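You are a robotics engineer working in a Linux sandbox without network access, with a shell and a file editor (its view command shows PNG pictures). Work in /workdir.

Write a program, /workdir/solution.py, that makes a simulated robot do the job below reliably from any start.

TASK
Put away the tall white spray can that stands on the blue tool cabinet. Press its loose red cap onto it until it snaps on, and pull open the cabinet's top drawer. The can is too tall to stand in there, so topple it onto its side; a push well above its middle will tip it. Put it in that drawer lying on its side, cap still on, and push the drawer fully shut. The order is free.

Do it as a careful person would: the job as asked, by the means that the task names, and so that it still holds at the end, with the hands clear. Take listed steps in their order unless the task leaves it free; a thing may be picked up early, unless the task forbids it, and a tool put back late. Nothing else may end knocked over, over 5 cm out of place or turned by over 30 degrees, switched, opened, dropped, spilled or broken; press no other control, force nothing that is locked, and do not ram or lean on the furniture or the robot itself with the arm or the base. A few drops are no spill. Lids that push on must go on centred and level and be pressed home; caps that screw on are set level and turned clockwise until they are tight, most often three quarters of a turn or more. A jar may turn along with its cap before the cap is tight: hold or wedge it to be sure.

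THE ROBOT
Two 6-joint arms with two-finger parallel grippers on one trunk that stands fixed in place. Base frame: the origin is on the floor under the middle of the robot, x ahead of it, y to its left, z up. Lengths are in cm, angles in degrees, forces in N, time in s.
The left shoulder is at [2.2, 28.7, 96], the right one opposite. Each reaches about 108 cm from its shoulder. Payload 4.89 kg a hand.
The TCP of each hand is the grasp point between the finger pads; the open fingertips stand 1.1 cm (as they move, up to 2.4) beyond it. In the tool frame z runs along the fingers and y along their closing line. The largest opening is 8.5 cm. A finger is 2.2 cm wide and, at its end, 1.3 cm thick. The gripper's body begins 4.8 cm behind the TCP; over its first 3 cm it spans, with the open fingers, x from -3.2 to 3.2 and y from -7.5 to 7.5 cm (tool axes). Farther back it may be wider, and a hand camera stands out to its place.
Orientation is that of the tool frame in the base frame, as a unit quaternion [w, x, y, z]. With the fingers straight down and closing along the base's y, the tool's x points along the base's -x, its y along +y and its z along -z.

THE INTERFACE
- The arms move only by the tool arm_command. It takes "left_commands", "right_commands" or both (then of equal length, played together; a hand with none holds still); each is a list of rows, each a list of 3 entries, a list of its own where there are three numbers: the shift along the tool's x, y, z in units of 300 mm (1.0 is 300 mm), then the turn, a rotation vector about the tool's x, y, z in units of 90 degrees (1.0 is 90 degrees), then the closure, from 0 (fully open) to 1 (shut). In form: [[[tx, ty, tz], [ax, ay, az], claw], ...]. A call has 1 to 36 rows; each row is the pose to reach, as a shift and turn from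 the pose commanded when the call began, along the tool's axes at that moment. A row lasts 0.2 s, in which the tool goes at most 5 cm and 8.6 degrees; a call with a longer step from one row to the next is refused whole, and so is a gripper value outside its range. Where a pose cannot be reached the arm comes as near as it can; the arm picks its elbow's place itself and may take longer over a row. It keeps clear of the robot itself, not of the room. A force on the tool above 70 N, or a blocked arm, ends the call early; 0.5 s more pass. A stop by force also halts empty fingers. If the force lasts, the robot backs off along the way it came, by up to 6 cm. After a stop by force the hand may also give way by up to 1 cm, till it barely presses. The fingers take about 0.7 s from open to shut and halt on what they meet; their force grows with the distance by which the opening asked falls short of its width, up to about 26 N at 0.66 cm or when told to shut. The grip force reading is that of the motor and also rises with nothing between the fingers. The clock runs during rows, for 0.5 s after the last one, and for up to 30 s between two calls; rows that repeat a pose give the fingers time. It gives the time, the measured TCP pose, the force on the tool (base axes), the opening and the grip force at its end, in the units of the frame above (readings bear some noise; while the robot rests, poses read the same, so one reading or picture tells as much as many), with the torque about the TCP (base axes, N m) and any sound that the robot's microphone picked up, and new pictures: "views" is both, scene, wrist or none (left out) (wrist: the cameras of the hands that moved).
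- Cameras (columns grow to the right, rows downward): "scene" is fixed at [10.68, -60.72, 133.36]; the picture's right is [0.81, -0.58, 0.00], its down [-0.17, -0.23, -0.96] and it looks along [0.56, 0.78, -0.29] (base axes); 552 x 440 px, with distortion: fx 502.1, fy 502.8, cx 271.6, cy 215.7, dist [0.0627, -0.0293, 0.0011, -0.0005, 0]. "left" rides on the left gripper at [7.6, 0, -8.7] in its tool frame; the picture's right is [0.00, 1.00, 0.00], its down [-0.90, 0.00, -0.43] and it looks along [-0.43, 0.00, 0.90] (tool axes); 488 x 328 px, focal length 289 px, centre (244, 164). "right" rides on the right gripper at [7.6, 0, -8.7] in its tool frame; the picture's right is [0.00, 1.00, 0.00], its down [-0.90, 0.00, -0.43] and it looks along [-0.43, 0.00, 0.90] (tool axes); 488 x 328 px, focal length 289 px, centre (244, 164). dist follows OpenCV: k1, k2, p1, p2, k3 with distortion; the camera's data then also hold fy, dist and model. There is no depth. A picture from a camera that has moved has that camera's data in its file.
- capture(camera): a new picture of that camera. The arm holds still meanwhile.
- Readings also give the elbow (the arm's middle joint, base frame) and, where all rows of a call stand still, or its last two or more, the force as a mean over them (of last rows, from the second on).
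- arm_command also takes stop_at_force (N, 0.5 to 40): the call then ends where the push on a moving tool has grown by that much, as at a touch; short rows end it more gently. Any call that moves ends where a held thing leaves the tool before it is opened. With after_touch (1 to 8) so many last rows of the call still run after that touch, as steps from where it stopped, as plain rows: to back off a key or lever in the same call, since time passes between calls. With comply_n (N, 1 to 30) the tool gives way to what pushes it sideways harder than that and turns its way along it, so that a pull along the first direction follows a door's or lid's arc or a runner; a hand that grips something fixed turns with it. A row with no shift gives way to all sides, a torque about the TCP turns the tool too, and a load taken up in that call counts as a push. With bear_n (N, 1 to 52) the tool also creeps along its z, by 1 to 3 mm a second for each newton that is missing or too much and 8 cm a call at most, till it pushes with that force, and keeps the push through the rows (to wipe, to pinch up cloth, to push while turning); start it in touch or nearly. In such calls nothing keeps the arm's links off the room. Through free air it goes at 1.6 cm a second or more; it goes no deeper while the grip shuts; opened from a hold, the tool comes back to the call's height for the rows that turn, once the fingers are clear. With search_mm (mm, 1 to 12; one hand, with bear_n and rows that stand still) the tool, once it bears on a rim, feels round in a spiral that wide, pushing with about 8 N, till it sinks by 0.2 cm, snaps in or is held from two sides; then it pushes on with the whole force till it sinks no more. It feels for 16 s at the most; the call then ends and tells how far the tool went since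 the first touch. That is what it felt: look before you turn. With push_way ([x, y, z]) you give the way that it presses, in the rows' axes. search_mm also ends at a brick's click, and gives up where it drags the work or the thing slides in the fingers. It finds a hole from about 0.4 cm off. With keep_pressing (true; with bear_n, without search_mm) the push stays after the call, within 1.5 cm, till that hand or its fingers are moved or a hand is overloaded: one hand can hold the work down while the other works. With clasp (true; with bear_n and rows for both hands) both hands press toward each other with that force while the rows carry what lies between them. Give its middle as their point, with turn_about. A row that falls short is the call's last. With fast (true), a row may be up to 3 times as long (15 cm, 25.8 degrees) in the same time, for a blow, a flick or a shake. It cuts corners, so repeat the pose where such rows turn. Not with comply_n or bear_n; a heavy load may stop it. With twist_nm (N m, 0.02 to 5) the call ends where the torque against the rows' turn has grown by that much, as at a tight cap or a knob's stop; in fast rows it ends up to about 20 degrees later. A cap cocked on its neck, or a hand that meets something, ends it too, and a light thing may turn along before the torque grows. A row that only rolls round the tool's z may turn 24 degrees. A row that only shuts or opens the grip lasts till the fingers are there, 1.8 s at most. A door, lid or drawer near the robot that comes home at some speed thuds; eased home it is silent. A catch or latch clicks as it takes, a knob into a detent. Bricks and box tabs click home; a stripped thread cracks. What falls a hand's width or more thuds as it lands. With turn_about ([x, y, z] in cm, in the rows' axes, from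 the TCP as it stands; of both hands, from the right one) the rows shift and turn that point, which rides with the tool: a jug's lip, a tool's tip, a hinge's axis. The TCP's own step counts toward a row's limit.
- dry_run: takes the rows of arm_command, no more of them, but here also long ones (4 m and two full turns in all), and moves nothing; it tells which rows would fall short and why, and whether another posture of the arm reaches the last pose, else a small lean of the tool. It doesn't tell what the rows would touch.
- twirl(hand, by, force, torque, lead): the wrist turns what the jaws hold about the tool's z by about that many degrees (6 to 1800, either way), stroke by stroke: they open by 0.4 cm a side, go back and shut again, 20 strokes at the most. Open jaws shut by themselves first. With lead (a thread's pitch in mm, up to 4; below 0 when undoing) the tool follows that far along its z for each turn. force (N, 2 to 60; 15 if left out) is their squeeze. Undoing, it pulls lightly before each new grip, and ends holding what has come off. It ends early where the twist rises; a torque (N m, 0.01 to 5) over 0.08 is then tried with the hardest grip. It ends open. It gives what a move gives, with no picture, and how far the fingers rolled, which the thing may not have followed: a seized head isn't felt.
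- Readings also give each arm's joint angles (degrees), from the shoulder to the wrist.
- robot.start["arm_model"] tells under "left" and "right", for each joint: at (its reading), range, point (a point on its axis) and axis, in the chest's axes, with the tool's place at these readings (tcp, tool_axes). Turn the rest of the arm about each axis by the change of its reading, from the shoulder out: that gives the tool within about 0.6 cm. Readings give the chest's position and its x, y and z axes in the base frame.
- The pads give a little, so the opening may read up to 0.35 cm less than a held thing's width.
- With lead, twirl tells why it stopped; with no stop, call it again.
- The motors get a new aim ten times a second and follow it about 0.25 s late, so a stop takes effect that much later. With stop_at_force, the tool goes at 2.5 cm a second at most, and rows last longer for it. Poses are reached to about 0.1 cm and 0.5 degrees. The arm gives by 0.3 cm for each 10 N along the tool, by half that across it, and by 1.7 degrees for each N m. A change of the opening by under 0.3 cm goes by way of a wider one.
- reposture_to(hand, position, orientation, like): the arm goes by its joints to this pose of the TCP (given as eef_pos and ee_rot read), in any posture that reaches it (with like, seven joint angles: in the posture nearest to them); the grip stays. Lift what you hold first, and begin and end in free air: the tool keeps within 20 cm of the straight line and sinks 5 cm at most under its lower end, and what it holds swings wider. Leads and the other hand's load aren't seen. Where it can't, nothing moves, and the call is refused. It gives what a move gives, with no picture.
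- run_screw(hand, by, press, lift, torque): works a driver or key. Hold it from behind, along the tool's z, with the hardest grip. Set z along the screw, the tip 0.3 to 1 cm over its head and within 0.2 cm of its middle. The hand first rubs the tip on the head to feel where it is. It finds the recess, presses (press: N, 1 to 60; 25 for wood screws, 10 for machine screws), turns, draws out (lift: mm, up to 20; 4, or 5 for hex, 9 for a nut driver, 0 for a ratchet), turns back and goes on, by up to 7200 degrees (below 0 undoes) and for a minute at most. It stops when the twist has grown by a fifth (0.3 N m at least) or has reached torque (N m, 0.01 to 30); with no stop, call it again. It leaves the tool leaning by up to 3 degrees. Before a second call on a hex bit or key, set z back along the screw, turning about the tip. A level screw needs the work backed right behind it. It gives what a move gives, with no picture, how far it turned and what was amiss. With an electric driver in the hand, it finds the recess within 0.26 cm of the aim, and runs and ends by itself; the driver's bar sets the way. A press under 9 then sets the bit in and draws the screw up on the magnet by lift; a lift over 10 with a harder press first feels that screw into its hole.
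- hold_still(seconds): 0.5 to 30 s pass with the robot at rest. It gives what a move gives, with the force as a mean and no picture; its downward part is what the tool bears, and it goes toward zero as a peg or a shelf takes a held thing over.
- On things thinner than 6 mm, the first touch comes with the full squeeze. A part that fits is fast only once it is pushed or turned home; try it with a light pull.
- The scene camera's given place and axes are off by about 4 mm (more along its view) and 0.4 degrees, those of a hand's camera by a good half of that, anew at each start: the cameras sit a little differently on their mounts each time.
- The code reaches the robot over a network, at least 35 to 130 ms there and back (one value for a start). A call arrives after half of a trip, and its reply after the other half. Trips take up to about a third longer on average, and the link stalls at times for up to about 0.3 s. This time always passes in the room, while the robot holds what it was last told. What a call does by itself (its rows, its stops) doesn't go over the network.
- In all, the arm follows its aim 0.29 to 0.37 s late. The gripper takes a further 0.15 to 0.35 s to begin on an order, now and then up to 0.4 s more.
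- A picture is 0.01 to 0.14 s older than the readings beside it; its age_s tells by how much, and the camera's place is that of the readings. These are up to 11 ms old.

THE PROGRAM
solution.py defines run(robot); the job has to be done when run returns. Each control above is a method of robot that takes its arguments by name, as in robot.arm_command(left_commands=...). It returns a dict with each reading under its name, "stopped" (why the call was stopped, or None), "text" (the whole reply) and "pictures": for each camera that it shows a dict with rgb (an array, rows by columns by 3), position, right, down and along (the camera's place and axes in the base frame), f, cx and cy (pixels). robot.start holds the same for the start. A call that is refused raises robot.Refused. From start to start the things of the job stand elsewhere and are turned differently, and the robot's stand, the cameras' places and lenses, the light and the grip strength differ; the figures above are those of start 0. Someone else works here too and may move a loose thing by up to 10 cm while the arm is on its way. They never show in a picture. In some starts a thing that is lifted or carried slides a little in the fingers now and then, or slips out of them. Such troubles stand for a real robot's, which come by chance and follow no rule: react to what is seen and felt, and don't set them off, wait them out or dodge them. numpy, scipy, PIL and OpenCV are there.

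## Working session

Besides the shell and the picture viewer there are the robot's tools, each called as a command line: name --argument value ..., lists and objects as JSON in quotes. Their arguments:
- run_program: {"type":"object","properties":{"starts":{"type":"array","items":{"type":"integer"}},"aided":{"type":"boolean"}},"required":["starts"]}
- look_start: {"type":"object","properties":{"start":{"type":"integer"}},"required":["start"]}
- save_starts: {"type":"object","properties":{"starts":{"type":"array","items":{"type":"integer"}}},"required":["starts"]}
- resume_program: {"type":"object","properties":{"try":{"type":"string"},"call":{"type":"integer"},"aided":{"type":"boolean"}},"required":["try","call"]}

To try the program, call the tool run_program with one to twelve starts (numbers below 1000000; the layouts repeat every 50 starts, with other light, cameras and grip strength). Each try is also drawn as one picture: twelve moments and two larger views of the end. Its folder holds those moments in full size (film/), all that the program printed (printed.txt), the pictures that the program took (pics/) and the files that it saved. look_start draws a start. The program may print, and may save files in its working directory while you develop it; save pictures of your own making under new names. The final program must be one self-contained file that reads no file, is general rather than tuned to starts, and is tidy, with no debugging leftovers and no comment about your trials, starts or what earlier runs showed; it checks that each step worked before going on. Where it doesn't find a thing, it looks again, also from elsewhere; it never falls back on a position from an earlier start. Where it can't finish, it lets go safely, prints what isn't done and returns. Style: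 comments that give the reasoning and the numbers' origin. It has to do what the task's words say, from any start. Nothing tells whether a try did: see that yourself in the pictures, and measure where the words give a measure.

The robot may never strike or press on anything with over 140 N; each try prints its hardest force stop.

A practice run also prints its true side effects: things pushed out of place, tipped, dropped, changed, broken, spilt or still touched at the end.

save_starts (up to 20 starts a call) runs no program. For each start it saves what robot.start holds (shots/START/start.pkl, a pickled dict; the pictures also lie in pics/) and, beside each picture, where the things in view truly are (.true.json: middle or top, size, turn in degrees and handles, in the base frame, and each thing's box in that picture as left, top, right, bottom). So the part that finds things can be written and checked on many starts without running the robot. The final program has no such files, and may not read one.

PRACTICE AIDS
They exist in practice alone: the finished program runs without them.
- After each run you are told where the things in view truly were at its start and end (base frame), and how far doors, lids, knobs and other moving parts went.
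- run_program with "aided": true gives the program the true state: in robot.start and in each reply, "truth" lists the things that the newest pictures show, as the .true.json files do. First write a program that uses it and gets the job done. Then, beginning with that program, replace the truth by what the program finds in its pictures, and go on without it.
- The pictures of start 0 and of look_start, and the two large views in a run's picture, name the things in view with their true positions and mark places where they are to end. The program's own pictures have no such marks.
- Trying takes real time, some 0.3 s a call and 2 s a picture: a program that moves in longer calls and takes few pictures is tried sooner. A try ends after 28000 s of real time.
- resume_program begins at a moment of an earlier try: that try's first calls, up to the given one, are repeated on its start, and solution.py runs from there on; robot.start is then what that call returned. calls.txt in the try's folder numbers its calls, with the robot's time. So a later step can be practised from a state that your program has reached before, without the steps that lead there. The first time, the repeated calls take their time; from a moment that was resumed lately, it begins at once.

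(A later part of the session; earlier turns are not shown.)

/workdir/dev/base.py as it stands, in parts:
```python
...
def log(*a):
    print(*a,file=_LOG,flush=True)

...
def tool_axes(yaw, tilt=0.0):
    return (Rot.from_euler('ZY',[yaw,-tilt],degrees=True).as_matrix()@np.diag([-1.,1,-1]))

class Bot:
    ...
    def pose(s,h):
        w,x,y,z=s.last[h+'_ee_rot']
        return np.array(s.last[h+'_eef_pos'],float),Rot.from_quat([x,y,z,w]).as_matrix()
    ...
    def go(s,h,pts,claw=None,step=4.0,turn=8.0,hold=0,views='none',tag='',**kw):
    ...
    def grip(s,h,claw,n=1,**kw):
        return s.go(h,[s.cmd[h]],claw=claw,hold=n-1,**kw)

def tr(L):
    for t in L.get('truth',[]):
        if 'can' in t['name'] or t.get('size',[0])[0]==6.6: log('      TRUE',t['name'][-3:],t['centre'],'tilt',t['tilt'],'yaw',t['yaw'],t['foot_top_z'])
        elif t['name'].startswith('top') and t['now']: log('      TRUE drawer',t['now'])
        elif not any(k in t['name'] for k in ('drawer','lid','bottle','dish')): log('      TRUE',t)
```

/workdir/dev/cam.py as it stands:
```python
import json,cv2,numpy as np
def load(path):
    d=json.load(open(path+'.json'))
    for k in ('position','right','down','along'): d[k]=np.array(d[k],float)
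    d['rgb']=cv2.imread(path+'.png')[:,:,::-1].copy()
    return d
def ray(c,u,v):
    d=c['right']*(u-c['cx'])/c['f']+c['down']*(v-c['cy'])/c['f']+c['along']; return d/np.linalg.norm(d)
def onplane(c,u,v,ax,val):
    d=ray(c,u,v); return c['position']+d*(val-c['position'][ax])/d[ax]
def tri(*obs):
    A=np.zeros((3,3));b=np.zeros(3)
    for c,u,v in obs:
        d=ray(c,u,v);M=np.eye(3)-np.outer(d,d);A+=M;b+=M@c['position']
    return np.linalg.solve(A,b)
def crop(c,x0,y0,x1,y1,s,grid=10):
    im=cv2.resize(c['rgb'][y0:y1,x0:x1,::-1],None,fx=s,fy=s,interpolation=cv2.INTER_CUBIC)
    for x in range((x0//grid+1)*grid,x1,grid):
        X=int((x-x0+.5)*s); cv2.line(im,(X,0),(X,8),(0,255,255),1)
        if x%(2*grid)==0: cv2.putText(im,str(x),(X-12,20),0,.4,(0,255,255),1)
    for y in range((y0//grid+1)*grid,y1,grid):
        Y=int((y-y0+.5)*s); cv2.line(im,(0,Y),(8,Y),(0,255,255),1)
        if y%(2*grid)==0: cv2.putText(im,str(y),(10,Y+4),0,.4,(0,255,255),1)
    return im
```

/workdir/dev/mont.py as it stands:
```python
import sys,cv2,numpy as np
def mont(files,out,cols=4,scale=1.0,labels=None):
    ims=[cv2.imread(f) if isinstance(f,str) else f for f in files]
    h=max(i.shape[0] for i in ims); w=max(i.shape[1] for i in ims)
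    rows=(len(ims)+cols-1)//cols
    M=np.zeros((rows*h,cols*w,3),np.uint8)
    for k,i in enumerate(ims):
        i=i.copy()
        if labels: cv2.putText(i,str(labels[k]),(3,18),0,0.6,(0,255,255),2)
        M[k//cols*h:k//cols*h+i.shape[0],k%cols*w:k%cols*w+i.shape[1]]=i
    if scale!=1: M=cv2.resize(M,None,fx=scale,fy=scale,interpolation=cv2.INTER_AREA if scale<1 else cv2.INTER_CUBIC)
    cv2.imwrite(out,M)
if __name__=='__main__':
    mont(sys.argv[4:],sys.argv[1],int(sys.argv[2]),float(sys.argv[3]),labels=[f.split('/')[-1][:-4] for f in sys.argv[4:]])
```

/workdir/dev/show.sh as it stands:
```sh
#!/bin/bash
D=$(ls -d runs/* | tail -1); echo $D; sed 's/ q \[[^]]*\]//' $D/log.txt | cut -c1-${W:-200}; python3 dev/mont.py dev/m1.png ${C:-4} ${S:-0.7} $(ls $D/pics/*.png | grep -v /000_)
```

View /workdir/dev/m1.png

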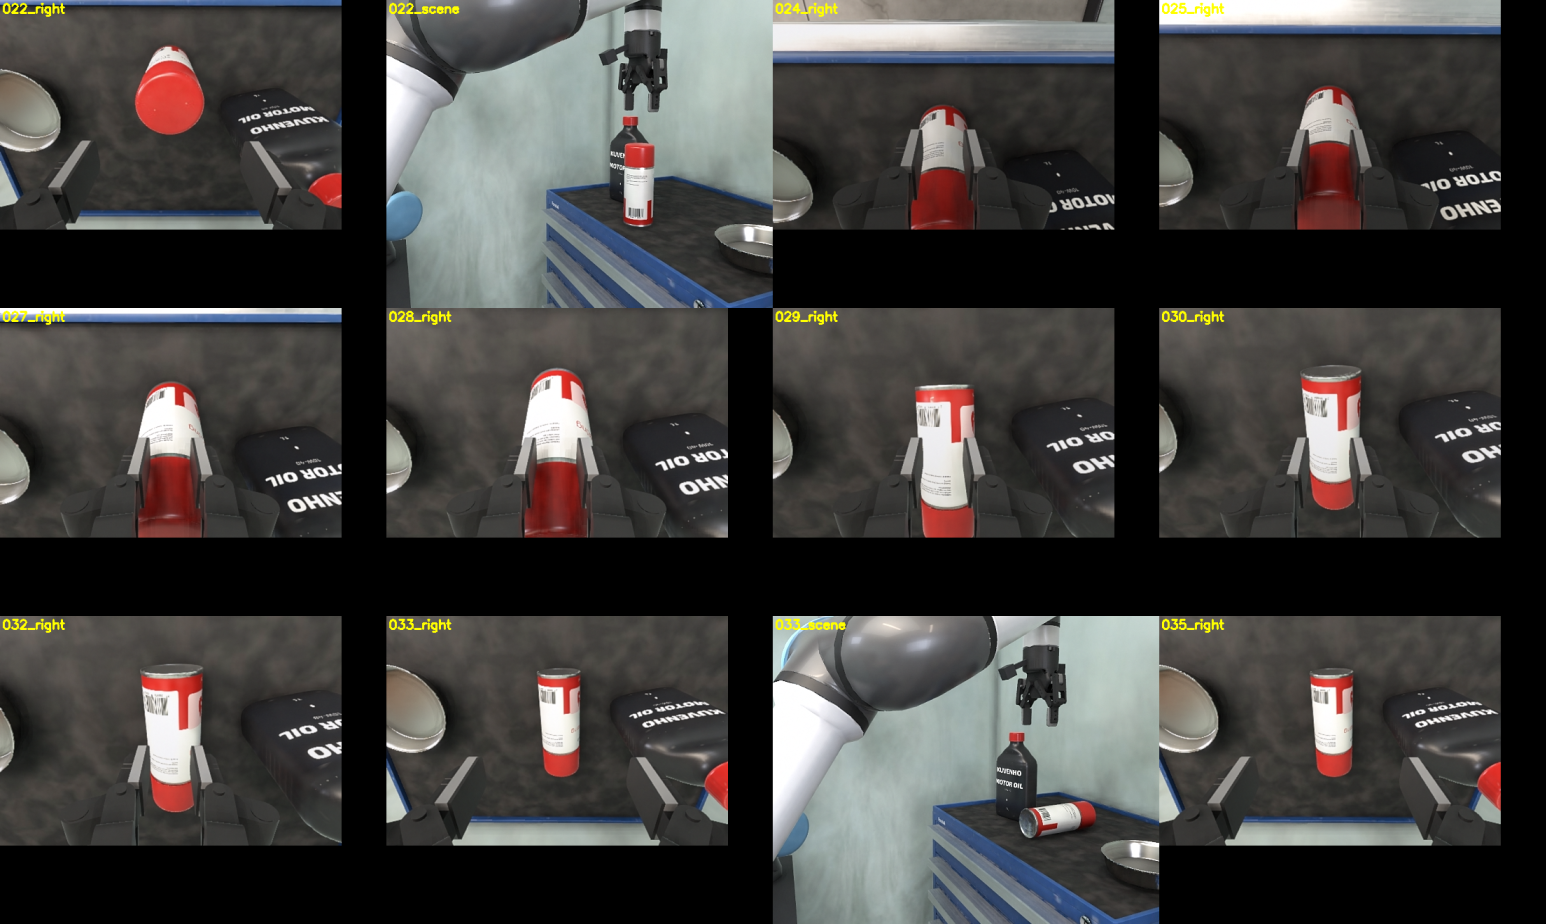

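```bash
cd /workdir; cat >> dev/base.py <<'E'

def ik(h,p,R,flip=False):
    M=np.diag([1,1 if h=='left' else -1,1.])
    p=M@np.array(p,float);R=M@R@M
    zt=R[:,2];W=p-24.2*zt-np.array([6,42,96.])
    r=np.hypot(W[0],W[1])
    if r<14: return None
    a=math.atan2(W[1],W[0])+math.asin(13.4/r)
    e=np.array([math.cos(a),math.sin(a),0]);n=np.array([-e[1],e[0],0])
    q6=math.acos(np.clip(-zt@n,-1,1))*(-1 if flip else 1)
    u=np.cross(zt,n)/math.sin(q6)
    V=W-10*u;rho,hh=V@e,V[2];d=np.hypot(rho,hh)
    c=(d*d-42.5**2-39.2**2)/(2*42.5*39.2)
    if abs(c)>1: return None
    q4=math.acos(c);q2=math.atan2(rho,hh)-math.atan2(39.2*math.sin(q4),42.5+39.2*c)
    phi=math.atan2(-u[2],u@e)
    q5=(math.degrees(q2+q4-phi)+76)%360-76
    q7=math.atan2(np.cross(-u,R[:,0])@-zt,-u@R[:,0])
    return np.array([-math.degrees(a),math.degrees(q2),0,math.degrees(q4),q5,math.degrees(q6),math.degrees(q7)])
def level(yaw,s,pitch=0):
    return tool_axes(yaw,90-pitch)@Rot.from_euler('z',90*s,degrees=True).as_matrix()
def repost(b,h,p,R,flip):
    q=ik(h,p,R,flip); x,y,z,w=Rot.from_matrix(R).as_quat()
    b.last=b.r.reposture_to(hand=h,position=list(map(float,p)),orientation=[w,x,y,z],like=q.tolist())
    b.cmd[h]=b.pose(h); log('repost',np.round(q,1),b.last[h+'_joint angles'],b.last['t'],b.last[h+'_eef_pos'],b.last['stopped'])
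E
cd dev; python3 -c "
from base import *
from cam import *
np.set_printoptions(precision=1,suppress=True)
print(ik('right',(53,-42,92),tool_axes(80,55)),'vs [-40.6, 11.4, 0.0, 120.1, 95.3, 44.9, -136.0]')
print(ik('right',(45,-10,85),tool_axes(0,65)),'vs [40.3, 45.1, 0.0, 137.2, 240.7, 125.8, 19.7]')
print(ik('left',(45,17,135),tool_axes(0,10)),'vs [17.6, -4.7, 0.0, 65.9, 70.6, 93.0, 17.4]')
for s in (1,-1):
  for x in (71.5,46.5,24): print(s,x,ik('right',(x,0,91.2),level(25,s),True))
P='../runs/004_start0/pics/'
r=load(P+'001_right');l=load(P+'002_left');a=load(P+'014_right');r0=load(P+'000_right');r7=load(P+'007_right')
print('room corner',onplane(l,357,123,2,0))
print('shelf foot',onplane(r,115,26,2,0),onplane(r0,125,98,2,0),onplane(r7,90,87,2,0))
print('plat',onplane(a,398,181,2,79.75),onplane(a,488,166,2,79.75))
"; cd ..
cat > dev/e4.py <<'E'
def run(robot):
    b=Bot(robot)
    H=level(20,1)
    repost(b,'right',(38,-10,118),H,True)
    b.go('right',[((45,-5,91.2),H)],views='both')
    b.go('right',[((50.3,-3,91.2),H)],claw=0.4,step=2,views='wrist')
    b.grip('right',1.0,views='wrist')
    for x in (50,49.6,49.2,48.8,48.4,48,47,46,44):
        tr(b.go('right',[((x,-3,91.2),H)],hold=2))
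    tr(b.go('right',[((27,-3,91.2),H)],step=1.5,views='both'))
    b.grip('right',0.4)
    b.go('right',[((22,-5,91.2),H),((22,-5,115),H)],views='both')
    repost(b,'right',(35,-25,125),tool_axes(0,0),False)
    tr(b.go('right',[((45,-3,125),tool_axes(0,-15))],claw=0,views='both'))
E
cat dev/base.py dev/e4.py > solution.py
```

```text
[ -40.4   11.3    0.   120.1   95.5   45.1 -135.7] vs [-40.6, 11.4, 0.0, 120.1, 95.3, 44.9, -136.0]
[ 40.2  45.4   0.  137.2 241.2 125.8  19.7] vs [40.3, 45.1, 0.0, 137.2, 240.7, 125.8, 19.7]
[17.5 -4.8  0.  66.1 70.9 93.  17.2] vs [17.6, -4.7, 0.0, 65.9, 70.6, 93.0, 17.4]
1 71.5 [ 21.7  37.    0.  100.2  47.2 -86.7 -90. ]
1 46.5 [  38.3   21.3    0.   130.    61.3 -103.3  -90. ]
1 24 [  72.3   16.9    0.   137.9   64.8 -137.3  -90. ]
-1 71.5 [ 21.7  37.    0.  100.2  47.2 -86.7  90. ]
-1 46.5 [  38.3   21.3    0.   130.    61.3 -103.3   90. ]
-1 24 [  72.3   16.9    0.   137.9   64.8 -137.3   90. ]
room corner [109.3  79.    0. ]
shelf foot [ 60.7 -73.5  -0. ] [ 59.5 -73.1   0. ] [ 60.  -73.1   0. ]
plat [13.4 61.4 79.8] [ 4.  26.4 79.8]
```

resume_program --try "runs/006_start2" --call 29 --aided true

```text
start 2: the program ran to its end; ended at 84 s after 18 calls; force stops 0; side effects: none; picture: runs/007_start2/film.png
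truly, at the start (base frame, cm): penetrating oil can middle [63.0, -1.9, 104.1], turned -166.0 degrees; top tool cabinet drawer middle [66.5, -3.0, 87.2], slid to 0.0 (shut 0.0, open 37.5); lid middle [70.4, 13.2, 117.5], turned -78.0 degrees; lid middle [60.0, -15.8, 98.3], turned 90.0 degrees; motor oil bottle middle [70.4, 13.2, 107.1], turned -78.0 degrees
truly, at the end (base frame, cm): penetrating oil can middle [71.9, -1.6, 99.3], turned -88.0 degrees; top tool cabinet drawer middle [43.3, -3.0, 87.2], slid to 23.18 (shut 0.0, open 37.5); lid middle [70.4, 13.2, 117.5], turned -78.0 degrees; motor oil bottle middle [70.4, 13.2, 107.1], turned -78.0 degrees; lid middle [79.1, -1.4, 99.3], turned 92.0 degrees
truly, parts that move: top tool cabinet drawer slides from 0 (shut) to 375 (open) mm: 0 at the start, 0 to 231.8 on the way, 231.8 at the end; second tool cabinet drawer slides from 0 (shut) to 375 (open) mm: 0 at the start, 0 to 0 on the way, 0 at the end; third tool cabinet drawer slides from 0 (shut) to 375 (open) mm: 0 at the start, 0 to 0 on the way, 0 at the end; fourth tool cabinet drawer slides from 0 (shut) to 375 (open) mm: 0 at the start, 0 to 0 on the way, 0 at the end
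```

```bash
cd /workdir; W=400 dev/show.sh
```

```text
runs/007_start2
repost [  36.9  -23.5    0.   123.7   10.3 -106.9  -90. ] [37.2, -23.3, 0.0, 123.5, 10.1, -107.3, -89.8] 50.4 [38.0, -9.94, 118.01] None
 right t 52.8 pos [45.14, -5.04, 91.36] err [ 0.14 -0.04  0.16] F [-0.5, 0.1, -0.5] T [-0.01, -0.02, -0.01] open 5.11 0.0  
 right t 54.2 pos [50.34, -3.12, 91.23] err [ 0.04 -0.12  0.03] F [0.2, -0.3, -0.7] T [0.01, -0.02, 0.01] open 5.11 0.1  
 right t 56.2 pos [50.31, -3.11, 91.61] err [ 0.01 -0.11  0.41] F [-2.2, -1.6, 9.4] T [0.12, -0.45, -0.07] open 2.37 43.0  
 right t 57.5 pos [50.29, -3.1, 91.61] err [ 0.29 -0.1   0.41] F [4.7, -1.4, 10.0] T [-0.06, 0.25, 0.09] open 2.37 42.9  
      TRUE can [71.9, -1.6, 99.3] tilt 90 yaw -88.0 [95.5, 103.1]
      TRUE drawer 0.03
      TRUE lid [79.1, -1.4, 99.3] tilt 90 yaw 92.0 [95.8, 102.8]
 right t 58.9 pos [50.04, -3.13, 91.61] err [ 0.44 -0.13  0.41] F [9.3, -2.6, 3.8] T [0.11, -0.65, 0.02] open 2.37 42.7  
      TRUE can [71.9, -1.6, 99.3] tilt 90 yaw -88.0 [95.5, 103.1]
      TRUE drawer 0.28
      TRUE lid [79.1, -1.4, 99.3] tilt 90 yaw 92.0 [95.8, 102.8]
 right t 60.1 pos [49.61, -3.12, 91.59] err [ 0.41 -0.12  0.39] F [9.0, -0.1, 6.4] T [-0.01, -0.01, -0.2] open 2.37 43.1  
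      TRUE can [71.9, -1.6, 99.3] tilt 90 yaw -88.0 [95.5, 103.1]
      TRUE drawer 0.69
      TRUE lid [79.1, -1.4, 99.3] tilt 90 yaw 92.0 [95.8, 102.8]
 right t 61.4 pos [49.15, -3.11, 91.61] err [ 0.35 -0.11  0.41] F [5.8, -2.4, 10.2] T [0.02, -0.04, -0.15] open 2.37 42.8  
      TRUE can [71.9, -1.6, 99.3] tilt 90 yaw -88.0 [95.5, 103.1]
      TRUE drawer 1.13
      TRUE lid [79.1, -1.4, 99.3] tilt 90 yaw 92.0 [95.8, 102.8]
 right t 62.8 pos [48.7, -3.11, 91.59] err [ 0.3  -0.11  0.39] F [4.6, -1.3, 9.1] T [-0.04, 0.23, -0.09] open 2.37 42.5  
      TRUE can [71.9, -1.6, 99.3] tilt 90 yaw -88.0 [95.5, 103.1]
      TRUE drawer 1.59
      TRUE lid [79.1, -1.4, 99.3] tilt 90 yaw 92.0 [95.8, 102.8]
 right t 64.1 pos [48.22, -3.13, 91.6] err [ 0.22 -0.13  0.4 ] F [2.4, -4.0, 10.3] T [0.22, -0.49, 0.04] open 2.37 43.0  
      TRUE can [71.9, -1.6, 99.3] tilt 90 yaw -88.0 [95.5, 103.1]
      TRUE drawer 2.05
      TRUE lid [79.1, -1.4, 99.3] tilt 90 yaw 92.0 [95.8, 102.8]
 right t 65.3 pos [47.2, -3.12, 91.6] err [ 0.2  -0.12  0.4 ] F [-0.1, -4.3, 13.6] T [0.16, -0.7, -0.33] open 2.37 42.8  
      TRUE can [71.9, -1.6, 99.3] tilt 90 yaw -88.0 [95.5, 103.1]
      TRUE drawer 3.09
      TRUE lid [79.1, -1.4, 99.3] tilt 90 yaw 92.0 [95.8, 102.8]
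 right t 66.7 pos [46.22, -3.13, 91.6] err [ 0.22 -0.13  0.4 ] F [2.3, -2.2, 14.3] T [0.14, -0.78, -0.25] open 2.37 42.7  
      TRUE can [71.9, -1.6, 99.3] tilt 90 yaw -88.0 [95.5, 103.1]
      TRUE drawer 4.05
      TRUE lid [79.1, -1.4, 99.3] tilt 90 yaw 92.0 [95.8, 102.8]
 right t 68.0 pos [44.1, -3.12, 91.59] err [ 0.1  -0.12  0.39] F [-0.4, 0.7, 13.9] T [-0.11, -0.09, -0.23] open 2.37 42.9  
      TRUE can [71.9, -1.6, 99.3] tilt 90 yaw -88.0 [95.5, 103.1]
      TRUE drawer 6.18
      TRUE lid [79.1, -1.4, 99.3] tilt 90 yaw 92.0 [95.8, 102.8]
 right t 71.1 pos [27.09, -3.13, 91.61] err [ 0.09 -0.13  0.41] F [2.8, -1.0, 13.2] T [0.2, -0.08, -0.05] open 2.37 42.9  
      TRUE can [71.9, -1.6, 99.3] tilt 90 yaw -88.0 [95.5, 103.1]
      TRUE drawer 23.18
 right t 73.0 pos [27.09, -3.13, 91.61] err [ 0.09 -0.13  0.41] F [0.9, -0.2, 0.4] T [0.03, 0.03, -0.02] open 5.12 0.0  
 right t 75.3 pos [22.01, -5.06, 114.9] err [ 0.01 -0.06 -0.1 ] F [0.1, 0.1, 0.3] T [0.01, 0.03, -0.01] open 5.08 0.1  
repost [  6.9 -21.9   0.   91.4  69.4  90.    6.9] [6.7, -21.9, 0.0, 91.3, 69.2, 89.8, 6.7] 80.8 [34.99, -25.04, 125.02] None
 right t 83.8 pos [44.85, -3.09, 125.15] err [-0.15 -0.09  0.15] F [-0.7, 0.3, -0.2] T [0.0, 0.0, 0.04] open 8.54 0.0  
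      TRUE can [71.9, -1.6, 99.3] tilt 90 yaw -88.0 [95.5, 103.1]
      TRUE drawer 23.18
      TRUE lid [79.1, -1.4, 99.3] tilt 90 yaw 92.0 [95.8, 102.8]
```

View /workdir/dev/m1.png

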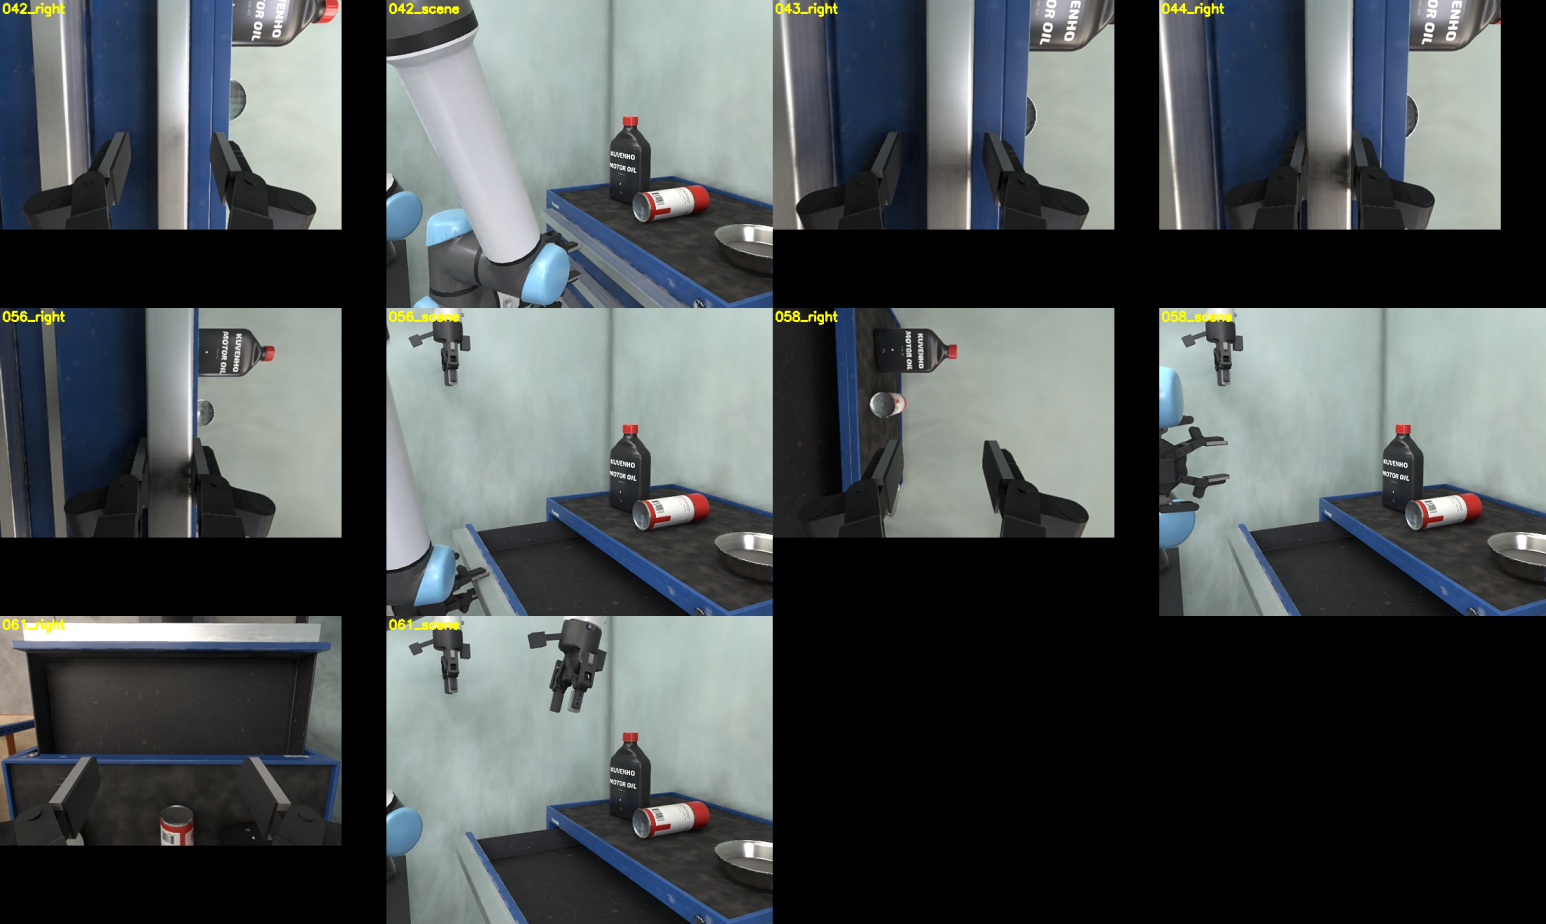

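```bash
cd /workdir; cat > dev/e5.py <<'E'
def run(robot):
    b=Bot(robot)
    R=tool_axes(2,0);c=np.array([71.0,-1.6])
    b.go('right',[((*c,112),R)],views='wrist')
    b.go('right',[((*c,99.0),R)],step=2.5,views='wrist')
    tr(b.grip('right',1.0,views='wrist'))
    tr(b.go('right',[((*c,110),R)],hold=4,views='wrist'))
    Q=tool_axes(90,0)
    tr(b.go('right',[((50,-10,110),R),((42,-10,110),Q),((42,-10,92),Q)],hold=3,views='both'))
    tr(b.go('right',[((42,-10,85),Q)],step=0.5,stop_at_force=5,views='wrist'))
    tr(b.go('right',[b.cmd['right']],hold=3,views='wrist'))
    tr(b.grip('right',0.0,views='wrist'))
    tr(b.go('right',[((42,-10,110),Q)],views='both'))
    T=tool_axes(0,10)
    tr(b.go('right',[((23,-10,110),T)],claw=1))
    tr(b.go('right',[((23,-10,92.5),T)],views='wrist'))
    tr(b.go('right',[((45,-10,92.5),T)],step=1.2,views='wrist'))
    for x in (46,47,47.5,48,48.5,49,49.5,50):
        L=b.go('right',[((x,-10,92.5),T)],step=0.5,hold=2);tr(L)
        if L['right_contact_force'][0]<-25: break
    tr(b.go('right',[((45,-10,92.5),T),((43,-10,110),T)],views='both'))
E
cat dev/base.py dev/e5.py > solution.py; tail -2 runs/007_start2/calls.txt
```

```text
46 80.8 s reposture_to
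47 83.8 s arm_command
```

resume_program --try "runs/007_start2" --call 47 --aided true

```text
start 2: the program ran to its end; ended at 126 s after 21 calls; force stops 0; side effects: none; picture: runs/008_start2/film.png
truly, at the start (base frame, cm): penetrating oil can middle [63.0, -1.9, 104.1], turned -166.0 degrees; top tool cabinet drawer middle [66.5, -3.0, 87.2], slid to 0.0 (shut 0.0, open 37.5); lid middle [70.4, 13.2, 117.5], turned -78.0 degrees; lid middle [60.0, -15.8, 98.3], turned 90.0 degrees; motor oil bottle middle [70.4, 13.2, 107.1], turned -78.0 degrees
truly, at the end (base frame, cm): penetrating oil can middle [64.3, -8.9, 88.5], turned 180.0 degrees; top tool cabinet drawer middle [66.5, -3.0, 87.2], slid to -0.0 (shut 0.0, open 37.5); steel parts dish middle [70.4, -27.8, 98.1], turned -90.0 degrees; motor oil bottle middle [70.4, 13.2, 107.1], turned -78.0 degrees; lid middle [70.4, 13.2, 117.5], turned -78.0 degrees; second tool cabinet drawer middle [66.5, -3.0, 77.9], slid to 0.0 (shut 0.0, open 37.5)
truly, parts that move: top tool cabinet drawer slides from 0 (shut) to 375 (open) mm: 0 at the start, 0 to 231.6 on the way, -0 at the end; second tool cabinet drawer slides from 0 (shut) to 375 (open) mm: 0 at the start, 0 to 0 on the way, 0 at the end; third tool cabinet drawer slides from 0 (shut) to 375 (open) mm: 0 at the start, 0 to 0 on the way, 0 at the end; fourth tool cabinet drawer slides from 0 (shut) to 375 (open) mm: 0 at the start, 0 to 0 on the way, 0 at the end
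```

```bash
cd /workdir; W=400 dev/show.sh | grep -v "TRUE lid"
```

```text
runs/008_start2
 right t 84.7 pos [70.95, -1.45, 111.92] err [-0.05  0.15 -0.08] F [1.0, 0.5, 0.5] T [0.0, -0.03, 0.03] open 8.47 0.0  
 right t 86.7 pos [70.99, -1.44, 98.98] err [-0.01  0.16 -0.02] F [-0.1, 0.8, -0.2] T [-0.03, 0.0, -0.03] open 8.47 0.1  
 right t 88.7 pos [70.98, -1.44, 98.99] err [-0.02  0.16 -0.01] F [0.3, 0.4, -0.5] T [-0.01, -0.03, 0.0] open 6.48 42.2  
      TRUE can [71.9, -1.4, 99.3] tilt 90 yaw -88.0 [95.5, 103.1]
      TRUE drawer 23.16
 right t 90.9 pos [71.0, -1.35, 109.83] err [ 0.    0.25 -0.17] F [0.6, 0.3, -2.5] T [0.01, -0.04, -0.02] open 6.48 42.4  
      TRUE can [71.9, -1.3, 110.1] tilt 90 yaw -88.0 [106.3, 113.9]
      TRUE drawer 23.16
 right t 96.6 pos [41.93, -9.82, 91.97] err [-0.07  0.18 -0.03] F [0.7, -0.2, -2.1] T [0.01, -0.02, 0.02] open 6.48 42.5  
      TRUE can [41.9, -8.9, 92.2] tilt 90 yaw -2.0 [88.4, 96.1]
      TRUE drawer 23.16
 right t 99.1 pos [42.03, -9.84, 88.19] err [0.03 0.16 3.19] F [-0.4, 0.1, -2.9] T [0.01, -0.01, -0.03] open 6.48 42.3 STOP stopped in row 9 (right hand): the force on the tool changed by as much as was asked; the commanded pose now lies on the row's line, as far along as the tool got
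   TEXT ["stopped in row 9 (right hand): the force on the tool changed by as much as was asked; the commanded pose now lies on the row's line, as far along as the tool got"]
      TRUE can [42.1, -9.0, 88.5] tilt 90 yaw -1.0 [84.7, 92.3]
      TRUE drawer 23.16
 right t 100.6 pos [42.04, -9.84, 88.19] err [0.01 0.   0.  ] F [0.2, -1.0, -2.5] T [0.01, -0.01, 0.02] open 6.48 42.5  
      TRUE can [42.1, -9.0, 88.5] tilt 90 yaw -1.0 [84.7, 92.3]
      TRUE drawer 23.16
 right t 102.1 pos [42.03, -9.84, 88.19] err [0. 0. 0.] F [-0.5, -0.5, -0.9] T [-0.01, 0.01, 0.01] open 8.52 0.0  
      TRUE can [42.1, -8.9, 88.5] tilt 90 yaw -1.0 [84.7, 92.3]
      TRUE drawer 23.16
 right t 104.0 pos [41.92, -10.06, 109.93] err [-0.08 -0.06 -0.07] F [-0.3, -0.7, -0.6] T [0.02, 0.02, 0.04] open 8.52 0.1  
      TRUE can [42.1, -8.9, 88.5] tilt 90 yaw -1.0 [84.7, 92.3]
      TRUE drawer 23.16
 right t 107.2 pos [23.0, -10.23, 110.02] err [ 0.   -0.23  0.02] F [0.2, -0.2, 0.1] T [0.0, 0.04, 0.02] open 0.0 25.0  
      TRUE can [42.1, -8.9, 88.5] tilt 90 yaw -1.0 [84.7, 92.3]
      TRUE drawer 23.16
 right t 108.8 pos [22.9, -10.15, 92.72] err [-0.1  -0.15  0.22] F [-0.8, -0.3, -0.1] T [0.0, -0.02, -0.02] open 0.0 24.4  
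      TRUE can [42.1, -8.9, 88.5] tilt 90 yaw -1.0 [84.7, 92.3]
      TRUE drawer 23.16
 right t 113.4 pos [44.93, -10.08, 92.47] err [-0.07 -0.08 -0.03] F [-1.4, -0.6, 0.8] T [-0.03, 0.08, -0.05] open 0.0 24.4  
      TRUE can [60.0, -8.9, 88.5] tilt 90 yaw 180.0 [84.3, 92.7]
      TRUE drawer 3.59
 right t 114.9 pos [45.75, -10.04, 92.45] err [-0.25 -0.04 -0.05] F [-3.3, -2.0, -0.9] T [-0.05, 0.06, -0.05] open 0.0 25.1  
      TRUE can [61.9, -8.9, 88.5] tilt 90 yaw 180.0 [85.2, 91.8]
      TRUE drawer 2.77
 right t 116.4 pos [46.83, -9.98, 92.5] err [-0.17  0.02  0.  ] F [-2.5, 1.4, 0.1] T [0.03, 0.07, -0.02] open 0.0 25.7  
      TRUE can [62.9, -8.9, 88.5] tilt 90 yaw 180.0 [85.1, 91.9]
      TRUE drawer 1.68
 right t 117.7 pos [47.47, -10.04, 92.5] err [-0.03 -0.04  0.  ] F [-0.9, 0.0, -0.6] T [0.01, -0.01, -0.02] open 0.0 25.3  
   TEXT ['heard: click']
      TRUE can [64.3, -8.9, 88.5] tilt 90 yaw 180.0 [84.8, 92.2]
 right t 119.0 pos [47.96, -10.03, 92.5] err [-0.04 -0.03  0.  ] F [1.0, -0.2, -0.2] T [-0.02, 0.02, 0.0] open 0.0 25.0  
      TRUE can [64.3, -8.9, 88.5] tilt 90 yaw 180.0 [84.8, 92.2]
 right t 120.3 pos [48.51, -10.02, 92.52] err [ 0.01 -0.02  0.02] F [0.1, 0.2, 0.5] T [0.0, 0.0, 0.03] open 0.0 24.5  
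      TRUE can [64.3, -8.9, 88.5] tilt 90 yaw 180.0 [84.8, 92.2]
 right t 121.6 pos [48.55, -10.01, 92.52] err [-0.45 -0.01  0.02] F [-11.7, -0.5, 1.7] T [-0.05, 0.23, -0.04] open 0.0 32.5  
      TRUE can [64.3, -8.9, 88.5] tilt 90 yaw 180.0 [84.8, 92.2]
 right t 122.9 pos [48.57, -10.0, 92.53] err [-0.93  0.    0.03] F [-24.8, -3.4, 4.9] T [-0.07, 0.48, -0.12] open 0.0 32.9  
      TRUE can [64.3, -8.9, 88.5] tilt 90 yaw 180.0 [84.8, 92.2]
 right t 124.2 pos [48.6, -10.0, 92.55] err [-1.4   0.    0.05] F [-42.3, -4.2, 9.1] T [-0.06, 0.81, -0.14] open 0.0 33.1  
      TRUE can [64.3, -8.9, 88.5] tilt 90 yaw 180.0 [84.8, 92.2]
 right t 126.3 pos [42.9, -9.99, 109.89] err [-0.1   0.01 -0.11] F [-0.6, 0.3, -0.3] T [0.02, 0.01, -0.02] open 0.0 25.1  
      TRUE can [64.3, -8.9, 88.5] tilt 90 yaw 180.0 [84.8, 92.2]
```

View /workdir/dev/m1.png

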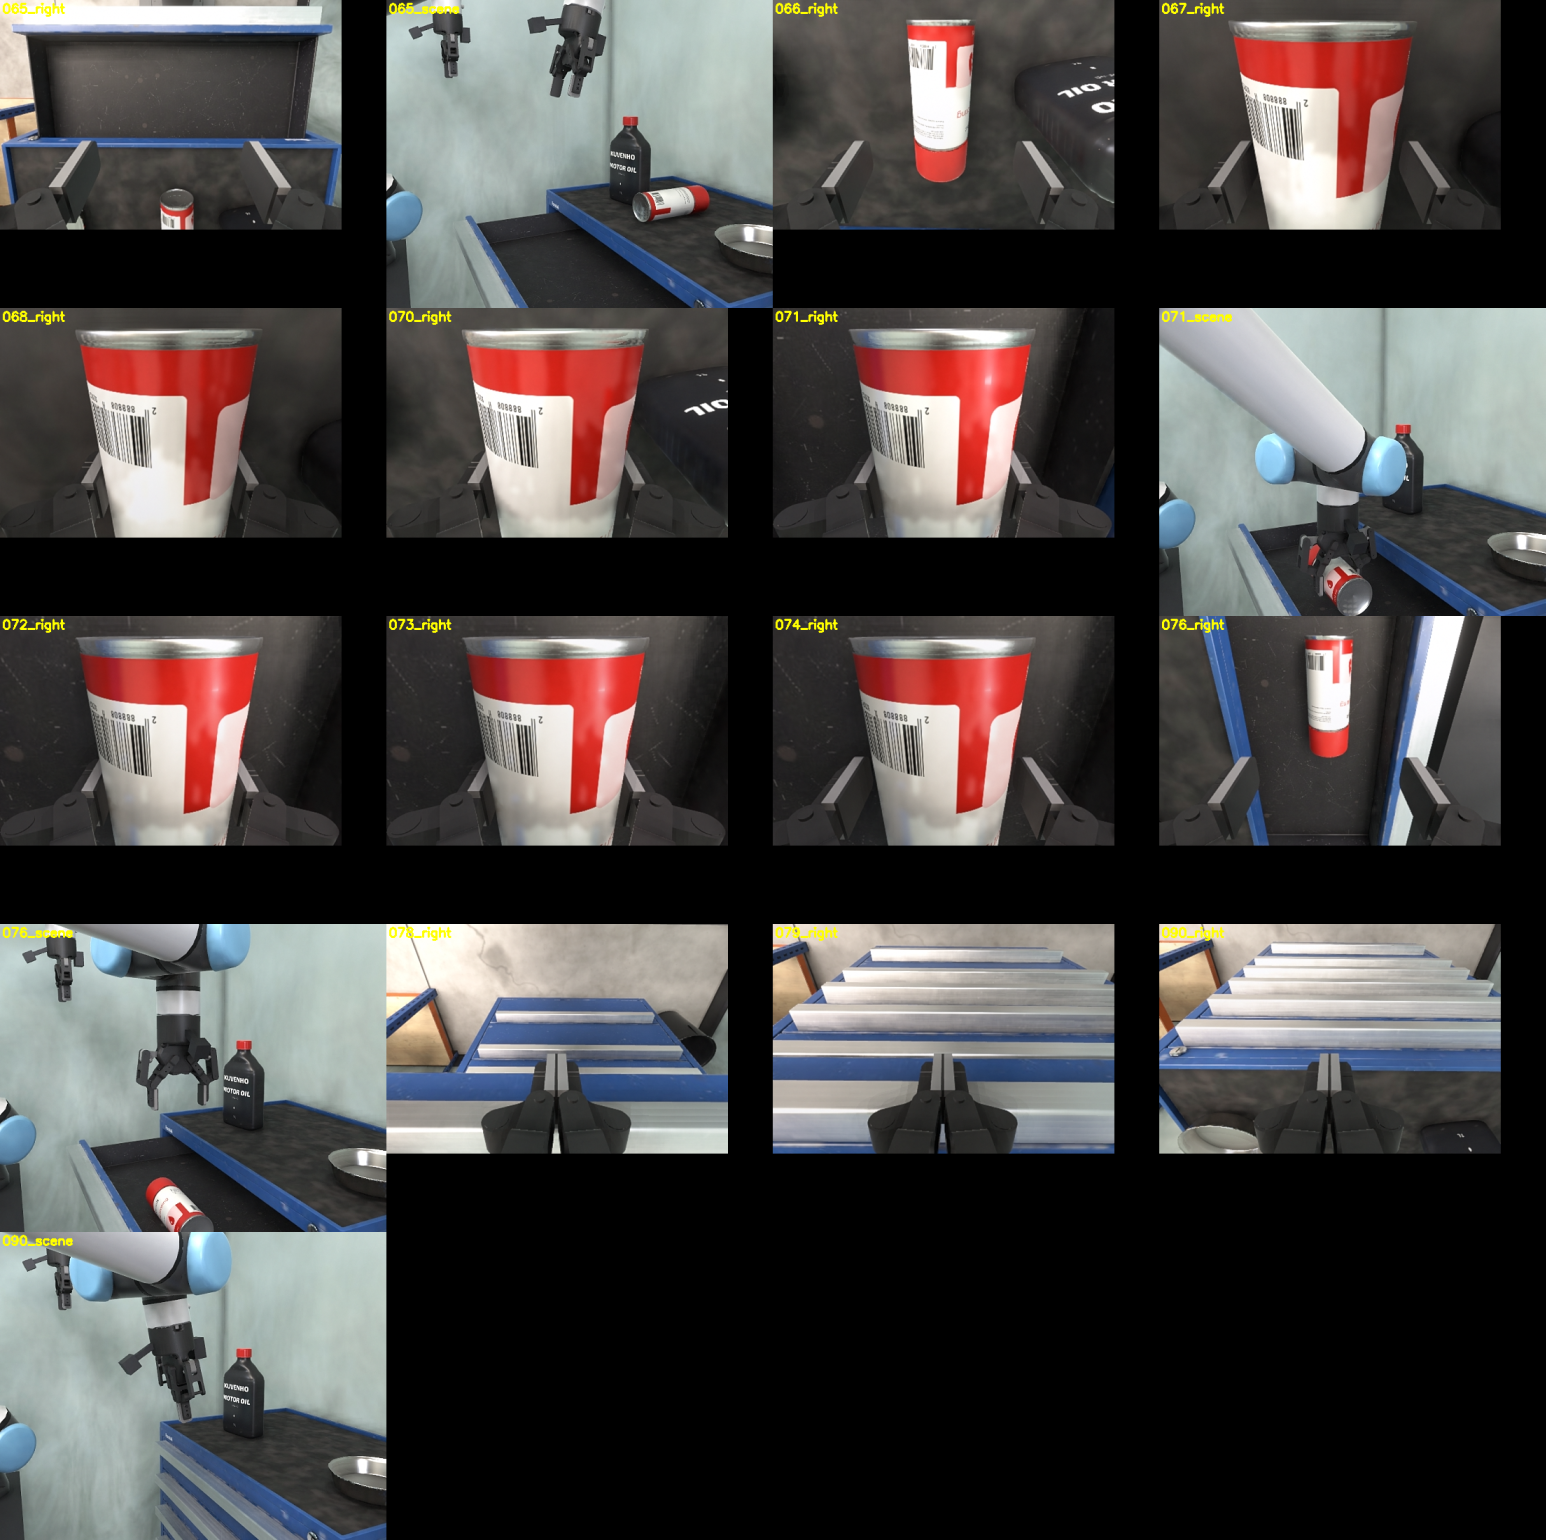

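```bash
cd /workdir; cat > dev/e6.py <<'E'
def canpos(L):
    return np.array([t for t in L['truth'] if 'can' in t['name']][0]['centre'][:2])
def run(robot):
    b=Bot(robot); b.claw['right']=1.0
    R=tool_axes(0,0); can=canpos(robot.start)
    for off in [(1.2,0),(0,1.0),(-0.8,0),(0,-0.6),(0.5,0),(0.4,0),(0.3,0),(0.2,0)]:
        log('OFF',off)
        c=can+off+[-0.15,0]
        b.go('right',[((*c,116),R)])
        tr(b.go('right',[((*c,111),R)],step=0.5,stop_at_force=3,views='wrist'))
        L=b.go('right',[((*c,111),R)],step=0.2,stop_at_force=20,views='wrist'); tr(L)
        snap='snap' in L['text']
        L=b.go('right',[((*c,114),R)],hold=4,views='wrist');tr(L)
        can=canpos(L)
        if snap: break
    tr(b.go('right',[((*c,111),R)],step=0.3,stop_at_force=5,views='wrist'))
    tr(b.grip('right',0,views='wrist'))
    b.go('right',[((*c,122),R)])
E
cat dev/base.py dev/e6.py > solution.py; head -7 runs/005_start2/calls.txt | tail -2
```

```text
6 12.1 s arm_command
7 13.4 s arm_command
```

resume_program --try "runs/005_start2" --call 5 --aided true

```text
start 2: the program ran to its end; ended at 24 s after 7 calls; force stops 0; side effects: none; picture: runs/009_start2/film.png
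truly, at the start (base frame, cm): penetrating oil can middle [63.0, -1.9, 104.1], turned -166.0 degrees; top tool cabinet drawer middle [66.5, -3.0, 87.2], slid to 0.0 (shut 0.0, open 37.5); lid middle [70.4, 13.2, 117.5], turned -78.0 degrees; lid middle [60.0, -15.8, 98.3], turned 90.0 degrees; motor oil bottle middle [70.4, 13.2, 107.1], turned -78.0 degrees
truly, at the end (base frame, cm): penetrating oil can middle [63.9, -2.0, 104.1], turned -165.0 degrees; top tool cabinet drawer middle [66.5, -3.0, 87.2], slid to 0.0 (shut 0.0, open 37.5); lid middle [63.9, -2.0, 111.3], turned 90.0 degrees; lid middle [70.4, 13.2, 117.5], turned -78.0 degrees; motor oil bottle middle [70.4, 13.2, 107.1], turned -78.0 degrees; steel parts dish middle [70.4, -27.8, 98.1], turned -90.0 degrees; second tool cabinet drawer middle [66.5, -3.0, 77.9], slid to 0.0 (shut 0.0, open 37.5)
truly, parts that move: top tool cabinet drawer slides from 0 (shut) to 375 (open) mm: 0 at the start, 0 to 0 on the way, 0 at the end; second tool cabinet drawer slides from 0 (shut) to 375 (open) mm: 0 at the start, 0 to 0 on the way, 0 at the end; third tool cabinet drawer slides from 0 (shut) to 375 (open) mm: 0 at the start, 0 to 0 on the way, 0 at the end; fourth tool cabinet drawer slides from 0 (shut) to 375 (open) mm: 0 at the start, 0 to 0 on the way, 0 at the end
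```

```bash
cd /workdir; W=135 dev/show.sh | grep -v "TEXT \[.stopped[^,]*\]$" | sed 's/err \[[^]]*\]//'; grep -c snap $(ls -d runs/* | tail -1)/log.txt
```

```text
runs/009_start2
OFF (1.2, 0)
 right t 11.8 pos [64.02, -1.83, 116.12]  F [-0.3, 0.0, 0.0] T [0.0, -0.03, -0.02] open 6.62 43.2  
 right t 13.8 pos [64.06, -1.94, 113.85]  F [-0.5, 0.2, 0.2] T [-0.02, 0.02, -0.02] open 6.62 42.3 STOP stopped 
   TEXT ["stopped in row 7 (right hand): the force on the tool changed by as much as was asked; the commanded pose now lies on the row'
      TRUE can [63.0, -1.9, 104.1] tilt 0 yaw -166.0 [96.0, 112.1]
      TRUE lid [64.2, -1.9, 112.7] tilt 0 yaw 90.0 [110.5, 115.0]
 right t 17.3 pos [63.97, -1.91, 112.43]  F [0.4, 0.9, 0.9] T [0.03, -0.09, -0.03] open 6.62 42.7 STOP stopped i
   TEXT ['heard: snap', "stopped in row 14 (right hand): the force on the tool changed by as much as was asked; the commanded pose now 
      TRUE can [64.1, -1.9, 104.1] tilt 0 yaw -165.0 [96.0, 112.2]
      TRUE lid [64.1, -1.9, 111.3] tilt 0 yaw 90.0 [109.0, 113.6]
 right t 19.2 pos [64.13, -1.82, 113.97]  F [0.4, 0.7, -2.8] T [0.02, 0.0, 0.01] open 6.62 42.8  
      TRUE can [64.1, -1.9, 105.6] tilt 1 yaw -165.0 [97.5, 113.8]
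      TRUE lid [64.3, -1.8, 112.8] tilt 1 yaw 90.0 [110.5, 115.2]
 right t 21.4 pos [64.12, -1.9, 112.49]  F [-0.1, 0.8, -3.1] T [0.0, 0.0, 0.01] open 6.62 42.8 STOP stopped in row 
   TEXT ["stopped in row 8 (right hand): the force on the tool changed by as much as was asked; the commanded pose now lies on the row'
      TRUE can [64.1, -2.0, 104.1] tilt 1 yaw -165.0 [96.0, 112.3]
      TRUE lid [64.3, -1.9, 111.4] tilt 1 yaw 90.0 [109.0, 113.7]
 right t 22.7 pos [64.12, -1.9, 112.5]  F [0.3, -0.4, -1.2] T [0.01, 0.01, -0.05] open 8.53 0.1  
      TRUE can [63.9, -2.0, 104.1] tilt 0 yaw -165.0 [96.0, 112.1]
      TRUE lid [63.9, -2.0, 111.3] tilt 0 yaw 90.0 [109.0, 113.6]
 right t 24.0 pos [64.11, -1.88, 121.92]  F [0.0, 0.9, -0.1] T [-0.01, -0.02, -0.01] open 8.53 0.0  
1
```

```bash
cd /workdir; python3 - <<'E'
import pickle,numpy as np
np.set_printoptions(precision=2,suppress=True)
for i in range(0,40,3):
    d=pickle.load(open(f'shots/{i}/start.pkl','rb'))
    p=d['pictures']['left'];s=d['pictures']['scene']
    print(i,p['rgb'].shape,p['f'],p['cx'],p['cy'],p.get('dist'),p['position']-d['left_eef_pos'],p['along'],d['pictures']['right']['f'],s['rgb'].shape,s['f'],d['left_ee_rot'],d['left_opening'],d['arm_model']['left']['point'][0])
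E
cat > dev/e7.py <<'E'
import pickle
def run(robot):
    b=Bot(robot)
    goal={'left':((46,16,136),tool_axes(0,14)),'right':((46,-16,136),tool_axes(0,14))}
    cm={}
    for h,(q,Q) in goal.items():
        p,R=b.cmd[h]; sh=R.T@(np.array(q)-p)/30; rv=Rot.from_matrix(R.T@Q).as_rotvec(degrees=True)/90
        cm[h+'_commands']=[[(sh*k/6).tolist(),(rv*k/6).tolist(),0] for k in (1,2,3,4,5,6,6)]
    L=robot.arm_command(views='both',**cm)
    pickle.dump({k:v for k,v in L.items()},open('survey.pkl','wb'))
E
cat dev/base.py dev/e7.py > solution.py
```

```text
0 (328, 488, 3) 289.4 244.0 164.0 None [-7.6   0.02  8.79] [ 0.43  0.   -0.9 ] 289.4 (440, 552, 3) 502.1 [0.0, 0.0, 1.0, 0.0] 8.52 [6.0, 42.0, 0.0]
3 (328, 488, 3) 289.4 244.0 164.0 None [-7.57  0.01  8.77] [ 0.43  0.   -0.9 ] 289.4 (440, 552, 3) 547.5 [0.0, 0.0, 1.0, 0.0] 8.52 [6.0, 42.0, 0.0]
6 (328, 488, 3) 289.4 244.0 164.0 None [-7.55  0.04  8.79] [ 0.43  0.   -0.9 ] 289.4 (440, 552, 3) 591.7 [0.0, 0.0, 1.0, 0.0] 8.52 [6.0, 42.0, 0.0]
9 (328, 488, 3) 289.4 244.0 164.0 None [-7.58  0.    8.79] [ 0.43 -0.   -0.9 ] 289.4 (440, 552, 3) 530.8 [0.0, 0.0, 1.0, 0.0] 8.53 [6.0, 42.0, 0.0]
12 (328, 488, 3) 289.4 244.0 164.0 None [-7.6   0.03  8.8 ] [ 0.43 -0.   -0.9 ] 289.4 (440, 552, 3) 456.8 [0.0, 0.0, 1.0, 0.0] 8.5 [6.0, 42.0, 0.0]
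15 (328, 488, 3) 289.4 244.0 164.0 None [-7.64 -0.01  8.74] [ 0.43  0.   -0.9 ] 289.4 (440, 552, 3) 591.7 [0.0, 0.0, 1.0, 0.0] 8.53 [6.0, 42.0, 0.0]
18 (328, 488, 3) 289.4 244.0 164.0 None [-7.53 -0.01  8.76] [ 0.43  0.   -0.9 ] 289.4 (440, 552, 3) 591.7 [0.0, 0.0, 1.0, 0.0] 8.54 [6.0, 42.0, 0.0]
21 (328, 488, 3) 289.4 244.0 164.0 None [-7.56 -0.02  8.79] [ 0.43  0.   -0.9 ] 289.4 (440, 552, 3) 538.3 [0.0, 0.0, 1.0, 0.0] 8.53 [6.0, 42.0, 0.0]
24 (328, 488, 3) 289.4 244.0 164.0 None [-7.6  -0.01  8.78] [ 0.43  0.   -0.9 ] 289.4 (440, 552, 3) 591.7 [0.0, 0.0, 1.0, 0.0] 8.54 [6.0, 42.0, 0.0]
27 (328, 488, 3) 289.4 244.0 164.0 None [-7.55  0.    8.77] [ 0.43  0.   -0.9 ] 289.4 (440, 552, 3) 518.9 [0.0, 0.0, 1.0, 0.0] 8.52 [6.0, 42.0, 0.0]
30 (328, 488, 3) 289.4 244.0 164.0 None [-7.54 -0.02  8.76] [ 0.43  0.   -0.9 ] 289.4 (440, 552, 3) 591.7 [0.0, 0.0, 1.0, 0.0] 8.51 [6.0, 42.0, 0.0]
33 (328, 488, 3) 289.4 244.0 164.0 None [-7.58 -0.04  8.76] [ 0.43 -0.   -0.9 ] 289.4 (440, 552, 3) 591.7 [0.0, 0.0, 1.0, 0.0] 8.51 [6.0, 42.0, 0.0]
36 (328, 488, 3) 289.4 244.0 164.0 None [-7.54  0.02  8.76] [ 0.43  0.   -0.9 ] 289.4 (440, 552, 3) 492.1 [0.0, 0.0, 1.0, 0.0] 8.53 [6.0, 42.0, 0.0]
39 (328, 488, 3) 289.4 244.0 164.0 None [-7.57  0.04  8.77] [ 0.43  0.   -0.9 ] 289.4 (440, 552, 3) 591.7 [0.0, 0.0, 1.0, 0.0] 8.53 [6.0, 42.0, 0.0]
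```

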